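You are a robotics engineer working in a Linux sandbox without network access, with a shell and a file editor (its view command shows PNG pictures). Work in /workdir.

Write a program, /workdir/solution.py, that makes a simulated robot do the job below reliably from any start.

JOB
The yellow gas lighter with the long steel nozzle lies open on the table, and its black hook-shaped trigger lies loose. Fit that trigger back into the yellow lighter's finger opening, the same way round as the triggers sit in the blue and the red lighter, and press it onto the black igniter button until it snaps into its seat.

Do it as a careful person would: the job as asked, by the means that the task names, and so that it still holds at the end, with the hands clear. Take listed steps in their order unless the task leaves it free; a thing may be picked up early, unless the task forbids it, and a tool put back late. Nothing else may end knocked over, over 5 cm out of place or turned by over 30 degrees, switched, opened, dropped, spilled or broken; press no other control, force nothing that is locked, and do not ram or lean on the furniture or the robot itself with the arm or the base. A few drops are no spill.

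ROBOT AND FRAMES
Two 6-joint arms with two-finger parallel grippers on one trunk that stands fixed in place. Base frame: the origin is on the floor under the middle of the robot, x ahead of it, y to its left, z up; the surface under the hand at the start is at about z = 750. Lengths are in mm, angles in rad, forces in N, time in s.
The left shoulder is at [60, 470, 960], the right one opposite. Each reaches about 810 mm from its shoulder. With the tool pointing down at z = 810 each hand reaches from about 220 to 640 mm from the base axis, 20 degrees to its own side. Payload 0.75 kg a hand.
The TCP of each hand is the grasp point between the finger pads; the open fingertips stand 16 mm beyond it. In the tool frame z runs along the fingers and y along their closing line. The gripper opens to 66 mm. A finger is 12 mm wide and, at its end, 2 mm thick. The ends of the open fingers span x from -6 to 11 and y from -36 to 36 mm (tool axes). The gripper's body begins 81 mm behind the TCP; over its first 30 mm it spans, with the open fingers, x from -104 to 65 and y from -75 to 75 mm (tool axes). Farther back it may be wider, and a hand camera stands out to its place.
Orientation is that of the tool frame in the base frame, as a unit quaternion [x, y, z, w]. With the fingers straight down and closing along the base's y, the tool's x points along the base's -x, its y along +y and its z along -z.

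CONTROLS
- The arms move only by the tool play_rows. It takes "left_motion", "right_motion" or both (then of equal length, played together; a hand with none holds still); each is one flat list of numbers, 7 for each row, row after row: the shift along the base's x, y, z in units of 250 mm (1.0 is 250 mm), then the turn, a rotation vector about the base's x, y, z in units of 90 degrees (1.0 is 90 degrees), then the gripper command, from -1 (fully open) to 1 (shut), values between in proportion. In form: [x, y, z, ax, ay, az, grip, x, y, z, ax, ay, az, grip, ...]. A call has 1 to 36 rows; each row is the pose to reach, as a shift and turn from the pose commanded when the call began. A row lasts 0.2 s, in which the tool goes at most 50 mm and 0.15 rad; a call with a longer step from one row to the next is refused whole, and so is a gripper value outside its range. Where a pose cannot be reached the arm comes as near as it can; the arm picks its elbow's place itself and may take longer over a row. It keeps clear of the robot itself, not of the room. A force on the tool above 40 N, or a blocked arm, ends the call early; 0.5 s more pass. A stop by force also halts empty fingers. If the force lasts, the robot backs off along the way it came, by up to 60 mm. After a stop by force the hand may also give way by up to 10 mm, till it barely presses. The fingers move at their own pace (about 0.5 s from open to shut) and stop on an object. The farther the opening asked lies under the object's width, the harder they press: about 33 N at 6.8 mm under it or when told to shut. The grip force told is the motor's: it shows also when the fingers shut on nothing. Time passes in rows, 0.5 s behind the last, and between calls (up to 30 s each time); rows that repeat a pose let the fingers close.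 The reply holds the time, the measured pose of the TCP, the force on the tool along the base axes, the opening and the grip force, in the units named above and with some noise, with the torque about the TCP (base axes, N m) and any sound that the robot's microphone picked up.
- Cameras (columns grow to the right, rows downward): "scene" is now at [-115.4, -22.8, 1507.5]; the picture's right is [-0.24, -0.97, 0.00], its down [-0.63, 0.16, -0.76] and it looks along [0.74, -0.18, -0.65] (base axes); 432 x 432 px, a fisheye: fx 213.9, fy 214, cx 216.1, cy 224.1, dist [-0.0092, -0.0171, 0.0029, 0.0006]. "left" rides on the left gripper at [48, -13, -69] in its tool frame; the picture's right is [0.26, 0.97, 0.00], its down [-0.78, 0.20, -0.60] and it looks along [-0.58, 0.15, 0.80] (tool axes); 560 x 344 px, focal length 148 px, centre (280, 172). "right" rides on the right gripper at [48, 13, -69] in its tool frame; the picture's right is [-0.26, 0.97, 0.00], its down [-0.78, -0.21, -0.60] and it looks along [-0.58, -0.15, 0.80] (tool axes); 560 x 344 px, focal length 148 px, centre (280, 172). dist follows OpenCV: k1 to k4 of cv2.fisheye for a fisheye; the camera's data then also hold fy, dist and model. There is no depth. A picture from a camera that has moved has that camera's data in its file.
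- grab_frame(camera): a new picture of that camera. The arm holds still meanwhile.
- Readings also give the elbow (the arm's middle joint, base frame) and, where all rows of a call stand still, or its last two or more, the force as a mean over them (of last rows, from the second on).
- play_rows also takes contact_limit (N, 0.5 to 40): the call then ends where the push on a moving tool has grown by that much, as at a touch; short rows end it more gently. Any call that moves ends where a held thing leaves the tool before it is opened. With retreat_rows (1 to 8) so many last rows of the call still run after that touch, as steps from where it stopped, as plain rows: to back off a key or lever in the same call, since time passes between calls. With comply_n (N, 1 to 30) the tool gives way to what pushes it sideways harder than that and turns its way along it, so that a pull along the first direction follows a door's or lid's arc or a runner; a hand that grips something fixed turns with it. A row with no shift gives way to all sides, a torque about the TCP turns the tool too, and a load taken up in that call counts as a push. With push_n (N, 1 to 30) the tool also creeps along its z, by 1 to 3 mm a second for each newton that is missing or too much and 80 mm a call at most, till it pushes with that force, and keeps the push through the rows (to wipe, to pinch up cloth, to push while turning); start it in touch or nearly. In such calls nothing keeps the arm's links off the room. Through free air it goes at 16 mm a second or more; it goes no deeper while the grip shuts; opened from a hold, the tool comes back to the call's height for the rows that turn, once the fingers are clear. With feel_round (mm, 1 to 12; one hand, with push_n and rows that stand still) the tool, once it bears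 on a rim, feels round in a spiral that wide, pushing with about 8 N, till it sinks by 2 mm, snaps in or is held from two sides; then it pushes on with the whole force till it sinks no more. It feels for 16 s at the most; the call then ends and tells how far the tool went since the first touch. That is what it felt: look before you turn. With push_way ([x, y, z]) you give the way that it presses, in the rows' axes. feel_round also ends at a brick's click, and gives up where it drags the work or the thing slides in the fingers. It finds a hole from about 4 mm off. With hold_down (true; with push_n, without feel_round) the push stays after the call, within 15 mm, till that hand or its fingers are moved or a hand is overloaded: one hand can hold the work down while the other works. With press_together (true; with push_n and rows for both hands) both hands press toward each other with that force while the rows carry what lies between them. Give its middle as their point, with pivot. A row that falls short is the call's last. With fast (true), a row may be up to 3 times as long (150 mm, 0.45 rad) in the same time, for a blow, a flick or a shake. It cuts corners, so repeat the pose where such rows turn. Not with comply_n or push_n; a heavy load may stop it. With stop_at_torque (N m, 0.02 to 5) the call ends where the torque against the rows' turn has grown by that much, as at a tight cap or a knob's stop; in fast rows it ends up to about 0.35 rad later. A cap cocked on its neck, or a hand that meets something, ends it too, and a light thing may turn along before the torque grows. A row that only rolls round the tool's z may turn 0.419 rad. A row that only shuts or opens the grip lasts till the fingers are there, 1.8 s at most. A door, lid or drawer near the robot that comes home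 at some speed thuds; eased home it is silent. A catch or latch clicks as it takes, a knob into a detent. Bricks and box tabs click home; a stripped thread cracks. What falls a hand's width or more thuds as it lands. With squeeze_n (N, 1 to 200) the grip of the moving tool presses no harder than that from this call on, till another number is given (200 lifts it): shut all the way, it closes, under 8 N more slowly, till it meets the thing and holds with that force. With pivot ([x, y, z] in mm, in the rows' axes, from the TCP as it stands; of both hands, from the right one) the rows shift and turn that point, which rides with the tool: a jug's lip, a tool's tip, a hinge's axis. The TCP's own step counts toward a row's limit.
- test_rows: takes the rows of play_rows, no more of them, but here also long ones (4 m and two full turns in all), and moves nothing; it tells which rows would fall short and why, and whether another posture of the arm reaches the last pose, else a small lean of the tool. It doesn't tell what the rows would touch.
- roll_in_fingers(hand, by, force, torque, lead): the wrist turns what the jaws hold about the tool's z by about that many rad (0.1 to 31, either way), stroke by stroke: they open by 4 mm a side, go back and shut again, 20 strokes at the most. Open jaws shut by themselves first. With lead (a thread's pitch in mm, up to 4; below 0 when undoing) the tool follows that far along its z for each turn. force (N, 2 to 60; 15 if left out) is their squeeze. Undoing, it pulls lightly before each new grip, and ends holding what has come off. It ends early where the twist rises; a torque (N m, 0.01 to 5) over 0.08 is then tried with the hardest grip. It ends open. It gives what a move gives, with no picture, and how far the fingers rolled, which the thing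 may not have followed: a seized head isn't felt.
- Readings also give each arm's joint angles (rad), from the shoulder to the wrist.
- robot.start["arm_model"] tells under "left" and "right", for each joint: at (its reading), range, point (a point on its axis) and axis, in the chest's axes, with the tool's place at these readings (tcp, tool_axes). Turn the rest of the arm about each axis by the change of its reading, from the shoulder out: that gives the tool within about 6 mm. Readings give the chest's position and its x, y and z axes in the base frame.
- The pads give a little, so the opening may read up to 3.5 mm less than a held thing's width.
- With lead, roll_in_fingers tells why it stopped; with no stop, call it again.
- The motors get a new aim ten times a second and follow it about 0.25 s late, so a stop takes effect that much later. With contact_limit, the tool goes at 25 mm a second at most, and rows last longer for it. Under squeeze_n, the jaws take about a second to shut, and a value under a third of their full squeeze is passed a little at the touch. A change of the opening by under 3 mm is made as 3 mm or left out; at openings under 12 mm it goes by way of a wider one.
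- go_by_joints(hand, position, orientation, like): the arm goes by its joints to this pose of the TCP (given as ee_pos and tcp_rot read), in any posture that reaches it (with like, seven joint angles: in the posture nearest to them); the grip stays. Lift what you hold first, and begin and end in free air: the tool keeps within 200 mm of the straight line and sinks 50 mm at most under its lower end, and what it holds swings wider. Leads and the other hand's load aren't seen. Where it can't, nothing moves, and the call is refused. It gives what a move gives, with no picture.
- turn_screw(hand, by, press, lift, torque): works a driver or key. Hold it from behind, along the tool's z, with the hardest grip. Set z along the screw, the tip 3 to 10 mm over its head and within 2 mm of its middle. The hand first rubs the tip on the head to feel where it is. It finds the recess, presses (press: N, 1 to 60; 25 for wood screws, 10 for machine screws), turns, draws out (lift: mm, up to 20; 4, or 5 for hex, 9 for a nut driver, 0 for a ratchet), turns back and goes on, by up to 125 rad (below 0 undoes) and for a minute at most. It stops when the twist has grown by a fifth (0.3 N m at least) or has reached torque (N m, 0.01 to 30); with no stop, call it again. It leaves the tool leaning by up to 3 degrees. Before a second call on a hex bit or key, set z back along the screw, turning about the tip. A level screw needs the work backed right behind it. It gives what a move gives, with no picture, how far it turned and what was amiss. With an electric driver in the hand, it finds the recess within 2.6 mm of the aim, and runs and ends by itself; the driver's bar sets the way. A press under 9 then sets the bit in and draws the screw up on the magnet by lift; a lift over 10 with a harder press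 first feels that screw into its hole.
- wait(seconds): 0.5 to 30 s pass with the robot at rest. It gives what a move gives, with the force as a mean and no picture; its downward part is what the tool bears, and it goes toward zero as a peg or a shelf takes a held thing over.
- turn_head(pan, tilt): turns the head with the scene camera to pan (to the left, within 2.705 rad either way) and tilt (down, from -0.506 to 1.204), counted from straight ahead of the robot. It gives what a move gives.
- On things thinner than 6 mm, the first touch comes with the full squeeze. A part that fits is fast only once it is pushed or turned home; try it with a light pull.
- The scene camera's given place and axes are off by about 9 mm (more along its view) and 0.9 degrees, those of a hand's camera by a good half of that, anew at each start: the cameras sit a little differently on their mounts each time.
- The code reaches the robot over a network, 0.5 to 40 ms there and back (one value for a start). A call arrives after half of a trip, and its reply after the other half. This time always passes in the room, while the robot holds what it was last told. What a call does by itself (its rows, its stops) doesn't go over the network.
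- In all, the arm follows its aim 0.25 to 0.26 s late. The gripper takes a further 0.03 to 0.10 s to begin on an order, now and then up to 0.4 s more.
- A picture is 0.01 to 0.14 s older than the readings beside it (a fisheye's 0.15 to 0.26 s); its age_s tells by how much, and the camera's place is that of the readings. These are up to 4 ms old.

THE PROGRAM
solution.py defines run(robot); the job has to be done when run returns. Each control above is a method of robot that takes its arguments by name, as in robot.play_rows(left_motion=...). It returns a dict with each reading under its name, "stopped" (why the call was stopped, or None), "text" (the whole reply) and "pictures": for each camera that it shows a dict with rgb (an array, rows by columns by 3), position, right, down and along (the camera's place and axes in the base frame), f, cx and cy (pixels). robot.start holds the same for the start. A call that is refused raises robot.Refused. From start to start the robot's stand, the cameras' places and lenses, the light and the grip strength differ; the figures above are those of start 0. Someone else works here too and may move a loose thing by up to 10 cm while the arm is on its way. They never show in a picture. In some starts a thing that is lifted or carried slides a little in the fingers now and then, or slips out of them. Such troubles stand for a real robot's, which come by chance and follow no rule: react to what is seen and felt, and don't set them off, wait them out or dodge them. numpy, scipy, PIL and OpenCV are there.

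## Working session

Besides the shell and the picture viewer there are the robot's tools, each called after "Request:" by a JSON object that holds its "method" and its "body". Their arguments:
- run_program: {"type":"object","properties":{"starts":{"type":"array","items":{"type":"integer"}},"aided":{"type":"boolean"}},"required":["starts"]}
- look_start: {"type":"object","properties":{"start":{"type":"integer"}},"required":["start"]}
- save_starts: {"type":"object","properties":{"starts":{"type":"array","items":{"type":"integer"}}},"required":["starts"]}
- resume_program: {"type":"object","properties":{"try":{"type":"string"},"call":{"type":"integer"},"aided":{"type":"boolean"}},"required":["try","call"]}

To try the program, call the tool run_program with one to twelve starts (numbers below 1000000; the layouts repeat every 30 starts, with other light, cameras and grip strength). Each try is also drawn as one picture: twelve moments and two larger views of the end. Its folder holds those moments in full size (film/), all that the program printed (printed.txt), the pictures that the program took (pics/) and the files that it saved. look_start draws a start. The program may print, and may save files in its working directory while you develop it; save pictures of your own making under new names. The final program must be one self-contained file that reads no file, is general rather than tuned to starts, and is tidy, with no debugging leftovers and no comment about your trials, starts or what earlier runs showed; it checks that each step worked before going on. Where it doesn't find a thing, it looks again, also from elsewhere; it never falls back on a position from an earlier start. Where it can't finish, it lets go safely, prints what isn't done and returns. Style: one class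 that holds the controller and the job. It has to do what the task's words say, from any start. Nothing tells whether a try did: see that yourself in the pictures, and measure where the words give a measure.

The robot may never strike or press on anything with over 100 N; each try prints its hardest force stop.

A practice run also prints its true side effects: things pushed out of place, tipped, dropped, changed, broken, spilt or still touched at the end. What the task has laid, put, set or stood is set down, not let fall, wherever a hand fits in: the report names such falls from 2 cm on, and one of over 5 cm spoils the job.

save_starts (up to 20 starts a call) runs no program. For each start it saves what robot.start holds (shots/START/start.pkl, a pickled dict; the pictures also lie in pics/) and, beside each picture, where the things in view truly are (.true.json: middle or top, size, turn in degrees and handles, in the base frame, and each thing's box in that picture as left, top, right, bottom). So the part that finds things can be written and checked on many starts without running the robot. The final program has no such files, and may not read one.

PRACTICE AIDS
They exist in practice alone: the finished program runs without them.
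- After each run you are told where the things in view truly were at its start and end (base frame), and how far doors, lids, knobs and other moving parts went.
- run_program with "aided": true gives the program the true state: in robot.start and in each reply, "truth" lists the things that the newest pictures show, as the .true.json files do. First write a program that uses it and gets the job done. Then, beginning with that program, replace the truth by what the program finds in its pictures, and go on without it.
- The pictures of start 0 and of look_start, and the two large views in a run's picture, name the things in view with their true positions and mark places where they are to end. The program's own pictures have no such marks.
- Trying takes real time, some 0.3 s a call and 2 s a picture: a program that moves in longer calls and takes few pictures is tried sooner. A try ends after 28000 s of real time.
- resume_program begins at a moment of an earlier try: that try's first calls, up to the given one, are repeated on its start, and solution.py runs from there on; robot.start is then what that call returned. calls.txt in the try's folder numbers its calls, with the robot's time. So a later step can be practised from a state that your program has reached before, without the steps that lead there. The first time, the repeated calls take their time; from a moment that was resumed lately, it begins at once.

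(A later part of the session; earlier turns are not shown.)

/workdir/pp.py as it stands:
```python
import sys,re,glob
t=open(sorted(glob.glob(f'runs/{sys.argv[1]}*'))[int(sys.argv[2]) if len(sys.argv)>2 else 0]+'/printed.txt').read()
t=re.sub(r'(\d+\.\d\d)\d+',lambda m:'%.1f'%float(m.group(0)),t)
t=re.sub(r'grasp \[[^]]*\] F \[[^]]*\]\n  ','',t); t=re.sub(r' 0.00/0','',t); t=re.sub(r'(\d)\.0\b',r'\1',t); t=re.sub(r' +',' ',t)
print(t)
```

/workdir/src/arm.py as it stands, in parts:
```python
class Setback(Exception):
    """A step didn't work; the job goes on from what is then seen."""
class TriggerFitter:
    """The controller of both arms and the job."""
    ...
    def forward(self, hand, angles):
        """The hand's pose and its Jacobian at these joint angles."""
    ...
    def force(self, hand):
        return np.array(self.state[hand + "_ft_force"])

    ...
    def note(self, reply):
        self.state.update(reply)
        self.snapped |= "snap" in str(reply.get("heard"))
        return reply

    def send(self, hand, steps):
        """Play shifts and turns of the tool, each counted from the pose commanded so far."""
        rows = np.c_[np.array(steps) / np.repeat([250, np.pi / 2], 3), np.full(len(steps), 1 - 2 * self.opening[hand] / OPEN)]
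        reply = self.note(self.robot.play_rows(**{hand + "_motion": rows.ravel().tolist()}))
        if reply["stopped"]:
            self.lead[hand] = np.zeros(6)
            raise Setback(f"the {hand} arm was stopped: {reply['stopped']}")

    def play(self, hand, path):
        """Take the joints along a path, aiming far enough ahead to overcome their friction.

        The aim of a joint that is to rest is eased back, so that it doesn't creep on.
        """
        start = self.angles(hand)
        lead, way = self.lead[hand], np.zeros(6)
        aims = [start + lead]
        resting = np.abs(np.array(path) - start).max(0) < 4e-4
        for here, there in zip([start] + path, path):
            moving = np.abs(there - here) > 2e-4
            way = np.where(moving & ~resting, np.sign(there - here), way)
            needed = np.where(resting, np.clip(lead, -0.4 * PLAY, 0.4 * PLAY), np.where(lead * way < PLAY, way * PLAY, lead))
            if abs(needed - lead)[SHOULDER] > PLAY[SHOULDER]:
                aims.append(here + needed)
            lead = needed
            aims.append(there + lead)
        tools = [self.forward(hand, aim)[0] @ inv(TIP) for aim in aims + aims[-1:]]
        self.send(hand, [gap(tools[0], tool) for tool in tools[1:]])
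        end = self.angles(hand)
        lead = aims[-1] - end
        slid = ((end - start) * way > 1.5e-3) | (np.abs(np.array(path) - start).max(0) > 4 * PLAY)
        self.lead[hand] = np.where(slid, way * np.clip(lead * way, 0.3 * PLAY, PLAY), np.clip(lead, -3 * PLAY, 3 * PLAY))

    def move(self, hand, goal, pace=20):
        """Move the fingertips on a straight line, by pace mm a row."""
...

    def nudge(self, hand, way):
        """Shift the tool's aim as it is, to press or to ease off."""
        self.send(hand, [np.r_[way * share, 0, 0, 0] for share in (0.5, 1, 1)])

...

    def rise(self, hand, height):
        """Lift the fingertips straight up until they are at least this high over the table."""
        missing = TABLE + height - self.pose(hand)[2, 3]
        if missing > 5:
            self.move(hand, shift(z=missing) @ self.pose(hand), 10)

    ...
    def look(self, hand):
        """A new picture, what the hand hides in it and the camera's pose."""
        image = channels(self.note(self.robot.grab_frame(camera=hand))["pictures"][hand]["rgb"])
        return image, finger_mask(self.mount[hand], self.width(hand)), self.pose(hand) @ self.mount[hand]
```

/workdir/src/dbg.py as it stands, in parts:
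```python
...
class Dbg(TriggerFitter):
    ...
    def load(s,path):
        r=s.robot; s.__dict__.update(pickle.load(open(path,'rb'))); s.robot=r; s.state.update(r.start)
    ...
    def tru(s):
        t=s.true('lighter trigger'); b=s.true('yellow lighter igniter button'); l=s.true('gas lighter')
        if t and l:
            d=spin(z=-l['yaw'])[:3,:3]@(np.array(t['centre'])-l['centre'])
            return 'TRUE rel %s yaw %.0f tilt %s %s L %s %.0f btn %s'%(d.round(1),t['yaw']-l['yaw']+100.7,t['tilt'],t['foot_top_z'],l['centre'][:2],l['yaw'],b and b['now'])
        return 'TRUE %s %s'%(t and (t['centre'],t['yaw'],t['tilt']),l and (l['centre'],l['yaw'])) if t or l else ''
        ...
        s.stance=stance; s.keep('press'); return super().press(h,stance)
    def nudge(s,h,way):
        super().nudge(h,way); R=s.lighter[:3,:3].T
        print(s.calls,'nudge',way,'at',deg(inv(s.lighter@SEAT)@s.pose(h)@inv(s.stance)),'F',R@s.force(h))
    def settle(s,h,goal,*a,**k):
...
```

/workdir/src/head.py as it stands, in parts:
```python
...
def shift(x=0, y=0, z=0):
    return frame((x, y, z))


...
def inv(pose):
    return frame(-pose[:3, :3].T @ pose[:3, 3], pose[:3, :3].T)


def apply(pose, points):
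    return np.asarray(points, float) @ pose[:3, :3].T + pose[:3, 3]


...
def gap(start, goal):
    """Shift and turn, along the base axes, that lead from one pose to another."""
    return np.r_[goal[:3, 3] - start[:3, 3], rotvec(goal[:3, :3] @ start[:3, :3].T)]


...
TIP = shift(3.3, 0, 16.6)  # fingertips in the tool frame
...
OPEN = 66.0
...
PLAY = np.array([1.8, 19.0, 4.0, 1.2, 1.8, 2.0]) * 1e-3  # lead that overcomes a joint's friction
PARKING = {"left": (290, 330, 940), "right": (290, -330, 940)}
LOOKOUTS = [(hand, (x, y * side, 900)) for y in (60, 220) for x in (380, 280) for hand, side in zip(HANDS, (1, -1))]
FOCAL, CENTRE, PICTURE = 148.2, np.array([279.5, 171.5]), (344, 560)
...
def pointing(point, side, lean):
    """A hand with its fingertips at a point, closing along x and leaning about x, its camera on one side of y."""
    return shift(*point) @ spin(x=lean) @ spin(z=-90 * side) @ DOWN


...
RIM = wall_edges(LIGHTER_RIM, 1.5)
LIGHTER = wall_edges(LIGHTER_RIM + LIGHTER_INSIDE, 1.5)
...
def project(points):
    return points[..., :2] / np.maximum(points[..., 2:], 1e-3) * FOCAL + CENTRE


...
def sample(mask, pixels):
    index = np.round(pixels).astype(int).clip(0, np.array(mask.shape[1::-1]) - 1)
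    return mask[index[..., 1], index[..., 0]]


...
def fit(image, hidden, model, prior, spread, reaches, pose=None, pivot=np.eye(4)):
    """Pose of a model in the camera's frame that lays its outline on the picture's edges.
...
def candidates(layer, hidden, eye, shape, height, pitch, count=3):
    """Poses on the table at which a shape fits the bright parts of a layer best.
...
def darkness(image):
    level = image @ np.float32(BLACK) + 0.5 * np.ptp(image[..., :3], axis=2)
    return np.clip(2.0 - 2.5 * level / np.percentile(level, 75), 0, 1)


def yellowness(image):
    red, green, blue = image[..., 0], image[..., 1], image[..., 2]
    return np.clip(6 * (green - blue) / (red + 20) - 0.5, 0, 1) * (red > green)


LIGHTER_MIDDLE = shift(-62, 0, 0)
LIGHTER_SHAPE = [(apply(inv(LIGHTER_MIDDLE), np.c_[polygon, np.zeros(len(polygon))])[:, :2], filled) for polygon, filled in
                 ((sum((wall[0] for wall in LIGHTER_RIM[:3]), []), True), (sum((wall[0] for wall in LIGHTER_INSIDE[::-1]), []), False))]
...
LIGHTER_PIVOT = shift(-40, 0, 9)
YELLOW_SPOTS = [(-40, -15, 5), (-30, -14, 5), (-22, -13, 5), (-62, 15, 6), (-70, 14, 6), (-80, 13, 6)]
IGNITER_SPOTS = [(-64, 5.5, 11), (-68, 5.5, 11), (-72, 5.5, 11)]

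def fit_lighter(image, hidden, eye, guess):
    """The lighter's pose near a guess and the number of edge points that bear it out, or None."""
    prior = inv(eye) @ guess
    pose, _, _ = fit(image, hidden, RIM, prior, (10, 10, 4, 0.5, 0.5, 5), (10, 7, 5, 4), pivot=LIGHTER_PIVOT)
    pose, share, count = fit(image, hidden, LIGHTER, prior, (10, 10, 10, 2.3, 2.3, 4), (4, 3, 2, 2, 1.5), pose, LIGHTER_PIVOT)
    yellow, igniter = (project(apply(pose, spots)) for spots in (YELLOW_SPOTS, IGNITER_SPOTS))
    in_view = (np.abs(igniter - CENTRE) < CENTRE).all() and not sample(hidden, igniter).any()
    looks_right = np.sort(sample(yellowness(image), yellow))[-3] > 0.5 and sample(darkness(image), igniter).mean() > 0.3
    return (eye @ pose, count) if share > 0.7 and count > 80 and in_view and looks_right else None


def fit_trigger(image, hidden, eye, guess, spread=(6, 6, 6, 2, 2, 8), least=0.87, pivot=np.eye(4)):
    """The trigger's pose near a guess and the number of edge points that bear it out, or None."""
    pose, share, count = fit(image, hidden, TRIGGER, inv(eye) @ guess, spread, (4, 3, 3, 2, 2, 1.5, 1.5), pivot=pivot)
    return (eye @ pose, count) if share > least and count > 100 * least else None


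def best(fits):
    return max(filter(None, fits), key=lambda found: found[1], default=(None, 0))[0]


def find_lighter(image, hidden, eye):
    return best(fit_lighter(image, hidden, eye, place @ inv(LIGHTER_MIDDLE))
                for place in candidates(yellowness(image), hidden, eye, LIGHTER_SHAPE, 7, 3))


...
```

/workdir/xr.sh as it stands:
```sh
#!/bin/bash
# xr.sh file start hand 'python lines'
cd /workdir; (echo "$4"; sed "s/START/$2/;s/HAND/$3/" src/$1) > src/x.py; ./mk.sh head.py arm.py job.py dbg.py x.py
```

Request:
{"method": "resume_program", "body": {"try": "039_start0", "call": 50, "aided": true}}

```text
start 0: the program crashed; ended at 79 s after 2 calls; force stops 0; side effects: lighter trigger is still touched; picture: runs/041_start0/film.png
truly, at the start (base frame, mm): yellow lighter igniter button middle [277.0, 111.0, 759.0], slid to -0.0 (shut 0.0, open 4.0); lighter trigger middle [385.0, 13.0, 754.0], turned -90.0 degrees; ignition wire middle [305.0, 108.0, 761.0]; gas lighter middle [331.0, 105.0, 757.0], turned 0.0 degrees; gas hose middle [298.0, 105.0, 756.0]; yellow lighter gas lever middle [266.0, 101.0, 761.0], slid to -0.0 (shut 0.0, open 4.0); tape roll middle [572.0, 345.0, 763.0], turned -70.0 degrees; lighter cover middle [548.0, 184.0, 755.0], turned 58.0 degrees; small screwdriver middle [575.0, -7.0, 758.0], turned 51.0 degrees; tweezers middle [505.0, 476.0, 754.0], turned -8.0 degrees; lighter cover middle [525.0, -243.0, 764.0], turned 3.0 degrees; lighter trigger middle [548.0, -239.0, 759.0], turned -90.0 degrees; gas lighter middle [581.0, -240.0, 757.0], turned 3.0 degrees; pliers middle [498.0, 562.0, 758.0], turned -22.0 degrees; tape tile middle [635.0, 425.0, 751.0], turned -82.0 degrees; lighter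 collar middle [640.0, -16.0, 759.0], turned -174.0 degrees
truly, at the end (base frame, mm): yellow lighter igniter button middle [277.0, 111.0, 759.0], slid to -0.0 (shut 0.0, open 4.0); lighter trigger middle [300.0, 103.0, 792.0], turned -101.0 degrees; ignition wire middle [305.0, 108.0, 761.0]; gas hose middle [298.0, 105.0, 756.0]; gas lighter middle [331.0, 105.0, 757.0], turned 0.0 degrees; yellow lighter gas lever middle [266.0, 101.0, 761.0], slid to -0.0 (shut 0.0, open 4.0); yellow lighter flame lever middle [257.0, 88.0, 759.0], turned to 0.0 degrees (shut -14.0, open 14.0); lighter cover middle [548.0, 184.0, 755.0], turned 58.0 degrees; small screwdriver middle [575.0, -7.0, 758.0], turned 51.0 degrees; lighter cover middle [535.0, -317.0, 764.0], turned -4.0 degrees; lighter cover middle [525.0, -243.0, 764.0], turned 3.0 degrees; lace mat middle [600.0, 100.0, 750.0], its own corners [[476.0, 273.0, 750.0], [476.0, -73.0, 750.0], [724.0, -74.0, 750.0], [724.0, 273.0, 750.0]], 100% lying open; gas lighter middle [592.0, -320.0, 757.0], turned -4.0 degrees; gas lighter middle [581.0, -240.0, 757.0], turned 3.0 degrees; lighter trigger middle [548.0, -239.0, 759.0], turned -90.0 degrees; candle snuffer middle [486.0, -517.0, 766.0], turned -78.0 degrees
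truly, parts that move: yellow lighter igniter button slides from 0 (shut) to 4 (open) mm: -0 at the start, -0 to -0 on the way, -0 at the end; yellow lighter gas lever slides from 0 (shut) to 4 (open) mm: -0 at the start, -0 to -0 on the way, -0 at the end; yellow lighter flame lever turns from -14 (shut) to 14 (open) degrees: 0 at the start, 0 to 0 on the way, 0 at the end
Traceback (most recent call last):
  File "solution.py", line 801, in run
    c.see_lighter(c.see_held(h)); c.settle(h,goal(z),*tol)
    ~~~~~~~~~~~~~^^^^^^^^^^^^^^^
  File "solution.py", line 787, in see_lighter
    def see_lighter(s,v): return TriggerFitter.see_lighter(s,v)
                                 ~~~~~~~~~~~~~~~~~~~~~~~~~^^^^^
  File "solution.py", line 611, in see_lighter
    before, self.lighter = self.lighter, self.follow(view, self.lighter, fit_lighter, find_lighter, "lighter")
                                         ~~~~~~~~~~~^^^^^^^^^^^^^^^^^^^^^^^^^^^^^^^^^^^^^^^^^^^^^^^^^^^^^^^^^^
  File "solution.py", line 606, in follow
    raise Setback(f"the {name} is no longer where it was")
<run_path>.Setback: the lighter is no longer where it was
```

```bash
cd /workdir; python3 - <<'E'
p='src/head.py'; t=open(p).read()
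a=t.index('def fit_lighter'); b=t.index('def fit_trigger')
t=t[:a]+'''def fit_lighter(image, hidden, eye, guess):
    """The lighter's pose near a guess and the number of edge points that bear it out, or None."""
    prior = inv(eye) @ guess
    pose, _, _ = fit(image, hidden, RIM, prior, (10, 10, 4, 0.5, 0.5, 5), (10, 7, 5, 4), pivot=LIGHTER_PIVOT)
    pose, share, count = fit(image, hidden, LIGHTER, prior, (10, 10, 10, 2.3, 2.3, 4), (4, 3, 2, 2, 1.5), pose, LIGHTER_PIVOT)
    return (eye @ pose, count) if share > 0.7 and count > 80 else None


def is_open_lighter(image, hidden, eye, lighter):
    """Whether a thing of the lighter's shape is yellow and shows the black igniter, unlike the loose cover."""
    yellow, igniter = (project(apply(inv(eye) @ lighter, spots)) for spots in (YELLOW_SPOTS, IGNITER_SPOTS))
    in_view = (np.abs(igniter - CENTRE) < CENTRE).all() and not sample(hidden, igniter).any()
    return in_view and np.sort(sample(yellowness(image), yellow))[-3] > 0.5 and sample(darkness(image), igniter).mean() > 0.3


'''+t[b:]
t=t.replace('''    return best(fit_lighter(image, hidden, eye, place @ inv(LIGHTER_MIDDLE))
                for place in candidates(yellowness(image), hidden, eye, LIGHTER_SHAPE, 7, 3))
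''','''    fits = (fit_lighter(image, hidden, eye, place @ inv(LIGHTER_MIDDLE))
            for place in candidates(yellowness(image), hidden, eye, LIGHTER_SHAPE, 7, 3))
    return best(found for found in fits if found and is_open_lighter(image, hidden, eye, found[0]))
''')
open(p,'w').write(t)
E
./xr.sh x31.py 0 left 'SEATXY=(-32.5,1.5); YAW=0; PRESS=(-33,-9)'
```

```text
(no output)
```

Request:
{"method": "resume_program", "body": {"try": "039_start0", "call": 50, "aided": true}}

```text
start 0: the program crashed; ended at 125 s after 46 calls; force stops 1, the hardest at 40 N; side effects: lighter trigger is still touched; picture: runs/042_start0/film.png
truly, at the start (base frame, mm): yellow lighter igniter button middle [277.0, 111.0, 759.0], slid to -0.0 (shut 0.0, open 4.0); lighter trigger middle [385.0, 13.0, 754.0], turned -90.0 degrees; ignition wire middle [305.0, 108.0, 761.0]; gas lighter middle [331.0, 105.0, 757.0], turned 0.0 degrees; gas hose middle [298.0, 105.0, 756.0]; yellow lighter gas lever middle [266.0, 101.0, 761.0], slid to -0.0 (shut 0.0, open 4.0); tape roll middle [572.0, 345.0, 763.0], turned -70.0 degrees; lighter cover middle [548.0, 184.0, 755.0], turned 58.0 degrees; small screwdriver middle [575.0, -7.0, 758.0], turned 51.0 degrees; tweezers middle [505.0, 476.0, 754.0], turned -8.0 degrees; lighter cover middle [525.0, -243.0, 764.0], turned 3.0 degrees; lighter trigger middle [548.0, -239.0, 759.0], turned -90.0 degrees; gas lighter middle [581.0, -240.0, 757.0], turned 3.0 degrees; pliers middle [498.0, 562.0, 758.0], turned -22.0 degrees; tape tile middle [635.0, 425.0, 751.0], turned -82.0 degrees; lighter collar middle [640.0, -16.0, 759.0], turned -174.0 degrees
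truly, at the end (base frame, mm): yellow lighter igniter button middle [276.0, 111.0, 759.0], slid to -0.0 (shut 0.0, open 4.0); lighter trigger middle [299.0, 106.0, 759.0], turned -107.0 degrees; ignition wire middle [303.0, 106.0, 757.0]; gas lighter middle [330.0, 104.0, 757.0], turned -1.0 degrees; gas hose middle [296.0, 104.0, 756.0]; yellow lighter gas lever middle [265.0, 101.0, 761.0], slid to -0.0 (shut 0.0, open 4.0); yellow lighter flame lever middle [255.0, 88.0, 759.0], turned to 0.0 degrees (shut -14.0, open 14.0); nozzle insulator middle [537.0, 45.0, 754.0], turned -62.0 degrees; lighter cover middle [548.0, 184.0, 755.0], turned 58.0 degrees; small screwdriver middle [575.0, -7.0, 758.0], turned 51.0 degrees; lace mat middle [600.0, 100.0, 750.0], its own corners [[476.0, 273.0, 750.0], [476.0, -73.0, 750.0], [724.0, -74.0, 750.0], [724.0, 273.0, 750.0]], 100% lying open; lighter cover middle [535.0, -317.0, 764.0], turned -4.0 degrees; lighter cover middle [525.0, -243.0, 764.0], turned 3.0 degrees; gas lighter middle [592.0, -320.0, 757.0], turned -4.0 degrees; gas lighter middle [581.0, -240.0, 757.0], turned 3.0 degrees; lighter trigger middle [548.0, -239.0, 759.0], turned -90.0 degrees
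truly, parts that move: yellow lighter igniter button slides from 0 (shut) to 4 (open) mm: -0 at the start, -0 to -0 on the way, -0 at the end; yellow lighter gas lever slides from 0 (shut) to 4 (open) mm: -0 at the start, -0 to -0 on the way, -0 at the end; yellow lighter flame lever turns from -14 (shut) to 14 (open) degrees: 0 at the start, 0 to 0 on the way, 0 at the end
[-32.4   0.9  10.5   7.1   8.6  -0.4] hand [-35.5 -10.8  50.2] F [ 2.6 -2.8  5.1] TRUE rel [-31.   1.   3.] yaw -2 tilt 12 [751.0, 769.0] L [331.0, 105.0] 0 btn -0.0
[s1] 29 v24  [-32.4   1.3   9.3  13.5  10.6   0.2] hand [-34.7  -8.8  31. ] F [ 1.  -4.2  4.9] TRUE rel [-31.   1.   3.] yaw -2 tilt 12 [751.0, 769.0] L [331.0, 105.0] 0 btn -0.0
KEPT over after call 29
[s3] 33 v25  [-32.3   1.2   8.4  12.9  10.7   0.6] hand [-33.3  -8.3  22. ] F [ 3.2 -6.1  1.8] TRUE rel [-31.   1.   3.] yaw -2 tilt 12 [751.0, 769.0] L [331.0, 105.0] 0 btn -0.0
[s2] 36 v26  [-32.1   1.1   8.2  12.8  10.6   0.9] hand [-32.9  -9.   17.9] F [ 1.7 -5.6  2.3] TRUE rel [-31.   1.   3.] yaw -2 tilt 12 [751.0, 769.0] L [331.0, 105.0] 0 btn -0.0
40   touch 4 [ 0.4 -0.5 -4.5] [302.5 100.1 763.8] F [ 0.3  0.8 14.5]
41 v27 touch [-32.6   0.9   6.1  13.1   9.8  -3.5] hand [-32.4  -9.4  13.3] F [-0.1  0.7 14.5] TRUE rel [-31.   1.   2.] yaw -7 tilt 6 [752.0, 765.0] L [331.0, 105.0] 0 btn -0.0
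43 v28  [-32.8   0.5   5.2  10.7  14.5  -5. ] hand [-32.3  -9.5  13.2] F [-0.4  0.8 20.3] TRUE rel [-31.   1.   2.] yaw -7 tilt 6 [752.0, 765.0] L [331.0, 105.0] 0 btn -0.0
45 v29  [-32.7   0.3   4.8  10.3  15.1  -4.9] hand [-32.1  -9.6  13.1] F [-8.3 11.4 21.5] TRUE rel [-31.    0.5   1. ] yaw -5 tilt 6 [752.0, 765.0] L [331.0, 104.0] -1 btn -0.0
   call 46 HEARD snap STOPPED stopped in row 3 (left hand): the force on the tool passed its limit at 40 N (the readings are from after the stop); the commanded pose is now the measured one
Traceback (most recent call last):
  File "solution.py", line 812, in run
    while not c.snapped and n<14 and c.force(h)@up<33: TriggerFitter.nudge(c,h,-3*up); n+=1; c.st(h)
                                                       ~~~~~~~~~~~~~~~~~~~^^^^^^^^^^^
  File "solution.py", line 547, in nudge
    self.send(hand, [np.r_[way * share, 0, 0, 0] for share in (0.5, 1, 1)])
    ~~~~~~~~~^^^^^^^^^^^^^^^^^^^^^^^^^^^^^^^^^^^^^^^^^^^^^^^^^^^^^^^^^^^^^^
  File "solution.py", line 486, in send
    raise Setback(f"the {hand} arm was stopped: {reply['stopped']}")
<run_path>.Setback: the left arm was stopped: stopped in row 3 (left hand): the force on the tool passed its limit at 40 N (the readings are from after the stop); the commanded pose is now the measured one
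```

```bash
cd /workdir; python3 pp.py 042 | head -12
```

```text
[s3] [s4] [s1] [s1] 16 v20 held [-32.4 1. 14.4 2.8 -1.2 1.1] hand [-38. 11.6 11.3] F [ 3.2 -5.5 1.6] TRUE rel [-32. 1. 6.] yaw -1 tilt 1 [759, 768] L [331, 105] 0 btn -0
18 v21 open [-31.6 0.7 11.5 -1.2 5.8 -1.5] hand [-37.7 10.8 11.3] F [ 2.6 -5.1 0.1] TRUE rel [-31. 1. 3.] yaw -2 tilt 12 [751, 769] L [331, 105] 0 btn -0
21 v22 up [-31.8 0.8 9.9 -7.3 11. -1.6] hand [-38.7 12.7 31.1] F [ 1.8 -2.5 0.8] TRUE rel [-31. 1. 3.] yaw -2 tilt 12 [751, 769] L [331, 105] 0 btn -0
26 v23 over [-32.4 0.9 10.5 7.1 8.6 -0.4] hand [-35.5 -10.8 50.2] F [ 2.6 -2.8 5.1] TRUE rel [-31. 1. 3.] yaw -2 tilt 12 [751, 769] L [331, 105] 0 btn -0
[s1] 29 v24 [-32.4 1.3 9.3 13.5 10.6 0.2] hand [-34.7 -8.8 31. ] F [ 1. -4.2 4.9] TRUE rel [-31. 1. 3.] yaw -2 tilt 12 [751, 769] L [331, 105] 0 btn -0
KEPT over after call 29
[s3] 33 v25 [-32.3 1.2 8.4 12.9 10.7 0.6] hand [-33.3 -8.3 22. ] F [ 3.2 -6.1 1.8] TRUE rel [-31. 1. 3.] yaw -2 tilt 12 [751, 769] L [331, 105] 0 btn -0
[s2] 36 v26 [-32.1 1.1 8.2 12.8 10.6 0.9] hand [-32.9 -9. 17.9] F [ 1.7 -5.6 2.3] TRUE rel [-31. 1. 3.] yaw -2 tilt 12 [751, 769] L [331, 105] 0 btn -0
40 touch 4 [ 0.4 -0.5 -4.5] [302.5 100.1 763.8] F [ 0.3 0.8 14.5]
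41 v27 touch [-32.6 0.9 6.1 13.1 9.8 -3.5] hand [-32.4 -9.4 13.3] F [-0.1 0.7 14.5] TRUE rel [-31. 1. 2.] yaw -7 tilt 6 [752, 765] L [331, 105] 0 btn -0
43 v28 [-32.8 0.5 5.2 10.7 14.5 -5. ] hand [-32.3 -9.5 13.2] F [-0.4 0.8 20.3] TRUE rel [-31. 1. 2.] yaw -7 tilt 6 [752, 765] L [331, 105] 0 btn -0
45 v29 [-32.7 0.3 4.8 10.3 15.1 -4.9] hand [-32.1 -9.6 13.1] F [-8.3 11.4 21.5] TRUE rel [-31. 0.5 1. ] yaw -5 tilt 6 [752, 765] L [331, 104] -1 btn -0
```

```bash
cd /workdir; wc -l runs/042_start0/calls.txt; sed -n '78,81p' runs/042_start0/calls.txt; python3 - <<'E'
p='src/arm.py'; t=open(p).read()
a=t.index('    def send('); b=t.index('    def play(')
t=t[:a]+'''    def aim(self, hand, aims):
        """Play rows through these joint aims, of which the first is the present one."""
        tools = [self.forward(hand, aim)[0] @ inv(TIP) for aim in aims]
        rows = [np.r_[gap(tools[0], tool) / np.repeat([250, np.pi / 2], 3), 1 - 2 * self.opening[hand] / OPEN]
                for tool in tools[1:] + tools[-1:]]
        reply = self.note(self.robot.play_rows(**{hand + "_motion": np.ravel(rows).tolist()}))
        if reply["stopped"]:
            self.lead[hand] = np.zeros(6)
            raise Setback(f"the {hand} arm was {reply['stopped']}")

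'''+t[b:]
t=t.replace('''        tools = [self.forward(hand, aim)[0] @ inv(TIP) for aim in aims + aims[-1:]]
        self.send(hand, [gap(tools[0], tool) for tool in tools[1:]])
''','''        self.aim(hand, aims)
''')
a=t.index('    def nudge('); b=t.index('    def rise(')
t=t[:a]+'''    def bear(self, hand, way, depth):
        """Press harder along a way by aiming this much deeper, or ease off.

        Each joint gets its share of the load, so that the fingertips aren't pushed aside.
        """
        angles = self.angles(hand)
        levers = way @ self.forward(hand, angles)[1][:3]
        step = depth * SOFTNESS * levers / (SOFTNESS @ levers ** 2)
        self.aim(hand, angles + self.lead[hand] + np.linspace(0, step, 3 + int(abs(depth) / 8)))
        self.lead[hand] = self.lead[hand] + step

    def grip(self, hand, opening):
        self.opening[hand] = opening
        self.aim(hand, [self.angles(hand)] * 3)

'''+t[b:]
open(p,'w').write(t)
p='src/head.py'; t=open(p).read()
t=t.replace("PARKING =","SOFTNESS = np.array([1, 1, 1, 6, 6, 6])  # how the joints give under the same torque\nPARKING =")
open(p,'w').write(t)
p='src/dbg.py'; t=open(p).read()
t=t.replace("def nudge(s,h,way):\n        super().nudge(h,way);","def bear(s,h,way,d):\n        super().bear(h,way,d);").replace("'nudge',way,","'bear',d,")
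open(p,'w').write(t)
E
cat > src/x32.py <<'E'
SIDE={holding:-1,pressing:1}
class X(Dbg):
    def see_lighter(s,v): return TriggerFitter.see_lighter(s,v)
    def settle(s,h,goal,*a):
        n=s.calls; TriggerFitter.settle(s,h,goal,*a); print('[s%d]'%(s.calls-n),end=' ')
    def st(s,h,tag=''):
        v=s.look(h); s.see_lighter(v)
        print(s.calls,tag,'hand',(inv(s.lighter)@s.pose(h))[:3,3],'read',s.pose(h)[:3,3],'F',s.lighter[:3,:3].T@s.force(h),s.tru())
def run(robot):
    c=X(robot); c.load('/workdir/runs/042_start0/state_over.pkl'); h='left'; c.calls=0
    st=pointing((0,0,0),1,0)
    for z,tol in ((22,(1,2)),(18,(.6,1.5))): c.settle(h,c.lighter@shift(*PRESS,z)@st,*tol); c.st(h)
    up=c.lighter[:3,2]; n=0
    try:
        while not c.snapped and n<20 and c.force(h)@up<33: TriggerFitter.bear(c,h,-up,3); n+=1; c.st(h)
        TriggerFitter.bear(c,h,-up,-3*(n-2)); c.st(h,'eased')
    except Setback: c.st(h)
    c.move(h,shift(z=20)@c.pose(h),5); c.grip(h,40); c.st(h,'end')
E
./xr.sh x32.py 0 left 'PRESS=(-33,-9)'
```

```text
96 runs/042_start0/calls.txt
78 110.9 s play_rows
79 110.9 s grab_frame
80 112.0 s play_rows
81 113.4 s play_rows
```

Request:
{"method": "resume_program", "body": {"try": "042_start0", "call": 79, "aided": true}}

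```text
start 0: the program ran to its end; ended at 131 s after 26 calls; force stops 0; side effects: none; picture: runs/043_start0/film.png
truly, at the start (base frame, mm): yellow lighter igniter button middle [277.0, 111.0, 759.0], slid to -0.0 (shut 0.0, open 4.0); lighter trigger middle [385.0, 13.0, 754.0], turned -90.0 degrees; ignition wire middle [305.0, 108.0, 761.0]; gas lighter middle [331.0, 105.0, 757.0], turned 0.0 degrees; gas hose middle [298.0, 105.0, 756.0]; yellow lighter gas lever middle [266.0, 101.0, 761.0], slid to -0.0 (shut 0.0, open 4.0); tape roll middle [572.0, 345.0, 763.0], turned -70.0 degrees; lighter cover middle [548.0, 184.0, 755.0], turned 58.0 degrees; small screwdriver middle [575.0, -7.0, 758.0], turned 51.0 degrees; tweezers middle [505.0, 476.0, 754.0], turned -8.0 degrees; lighter cover middle [525.0, -243.0, 764.0], turned 3.0 degrees; lighter trigger middle [548.0, -239.0, 759.0], turned -90.0 degrees; gas lighter middle [581.0, -240.0, 757.0], turned 3.0 degrees; pliers middle [498.0, 562.0, 758.0], turned -22.0 degrees; tape tile middle [635.0, 425.0, 751.0], turned -82.0 degrees; lighter collar middle [640.0, -16.0, 759.0], turned -174.0 degrees
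truly, at the end (base frame, mm): yellow lighter igniter button middle [277.0, 112.0, 759.0], slid to -0.0 (shut 0.0, open 4.0); lighter trigger middle [299.0, 107.0, 759.0], turned -108.0 degrees; gas lighter middle [331.0, 105.0, 757.0], turned 0.0 degrees; ignition wire middle [304.0, 108.0, 757.0]; gas hose middle [297.0, 105.0, 756.0]; yellow lighter gas lever middle [265.0, 102.0, 761.0], slid to -0.0 (shut 0.0, open 4.0); yellow lighter flame lever middle [256.0, 89.0, 759.0], turned to 0.0 degrees (shut -14.0, open 14.0); nozzle insulator middle [537.0, 45.0, 754.0], turned -62.0 degrees; lighter cover middle [548.0, 184.0, 755.0], turned 58.0 degrees; small screwdriver middle [575.0, -7.0, 758.0], turned 51.0 degrees; lace mat middle [600.0, 100.0, 750.0], its own corners [[476.0, 273.0, 750.0], [476.0, -73.0, 750.0], [724.0, -74.0, 750.0], [724.0, 273.0, 750.0]], 100% lying open; lighter cover middle [535.0, -317.0, 764.0], turned -4.0 degrees; lighter cover middle [525.0, -243.0, 764.0], turned 3.0 degrees; gas lighter middle [592.0, -320.0, 757.0], turned -4.0 degrees; gas lighter middle [581.0, -240.0, 757.0], turned 3.0 degrees; lighter trigger middle [548.0, -239.0, 759.0], turned -90.0 degrees
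truly, parts that move: yellow lighter igniter button slides from 0 (shut) to 4 (open) mm: -0 at the start, -0 to 0.1 on the way, -0 at the end; yellow lighter gas lever slides from 0 (shut) to 4 (open) mm: -0 at the start, -0 to -0 on the way, -0 at the end; yellow lighter flame lever turns from -14 (shut) to 14 (open) degrees: 0 at the start, 0 to 0 on the way, 0 at the end
[s3] 4  hand [-33.1  -9.   21.8] read [301.6 100.8 772.3] F [ 4.7 -7.3  2.4] TRUE rel [-31.   1.   3.] yaw -2 tilt 12 [751.0, 769.0] L [331.0, 105.0] 0 btn -0.0
[s2] 7  hand [-33.6  -8.8  18.4] read [301.3 100.8 768.6] F [ 4.  -6.2  1.9] TRUE rel [-31.   1.   3.] yaw -2 tilt 12 [751.0, 769.0] L [331.0, 105.0] 0 btn -0.0
9  hand [-34.3  -7.6  16.4] read [300.5 102.1 766.7] F [ 2.8 -5.   4. ] TRUE rel [-31.   1.   3.] yaw -2 tilt 12 [751.0, 769.0] L [331.0, 105.0] 0 btn -0.0
11  hand [-35.2  -6.1  16.1] read [299.7 103.6 766.6] F [ 1.8 -2.5  4.4] TRUE rel [-31.   1.   3.] yaw -2 tilt 12 [751.0, 769.0] L [331.0, 105.0] 0 btn -0.0
13  hand [-35.9  -4.8  13.8] read [298.9 104.8 764. ] F [ 2.9 -3.7  5.4] TRUE rel [-31.   1.   2.] yaw -8 tilt 6 [752.0, 765.0] L [331.0, 105.0] 0 btn -0.0
15  hand [-36.   -4.7  13.5] read [299.  104.9 763.6] F [ 4.9 -9.  11.5] TRUE rel [-31.   1.   1.] yaw -7 tilt 6 [752.0, 765.0] L [331.0, 105.0] 0 btn -0.0
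17  hand [-36.1  -4.6  13.4] read [298.9 105.  763.6] F [ 4.2 -7.6 12.1] TRUE rel [-32.   1.   1.] yaw -7 tilt 8 [751.0, 765.0] L [331.0, 105.0] 0 btn -0.0
19  hand [-36.1  -4.6  13.2] read [298.8 105.1 763.5] F [ 3.1 -4.  13.6] TRUE rel [-32.   1.   1.] yaw -7 tilt 9 [751.0, 765.0] L [331.0, 105.0] 0 btn -0.0
   call 20 HEARD snap STOPPED None
21  hand [-36.4  -3.9  12.1] read [298.4 106.1 762.1] F [-1.7  1.  11.8] TRUE rel [-32.   1.   1.] yaw -6 tilt 4 [752.0, 763.0] L [331.0, 105.0] 0 btn 0.1
23 eased hand [-36.1  -4.   12.9] read [298.1 106.5 763.3] F [-6.3  9.7  4.2] TRUE rel [-32.   1.   1.] yaw -7 tilt 0 [755.0, 762.0] L [331.0, 106.0] 0 btn -0.0
26 end hand [-32.3  -8.8  35.4] read [302.  102.2 785.8] F [ 3.9 -5.8 -0.2] TRUE rel [-32.   2.   2.] yaw -7 tilt 0 [755.0, 763.0] L [331.0, 105.0] 0 btn -0.0
```

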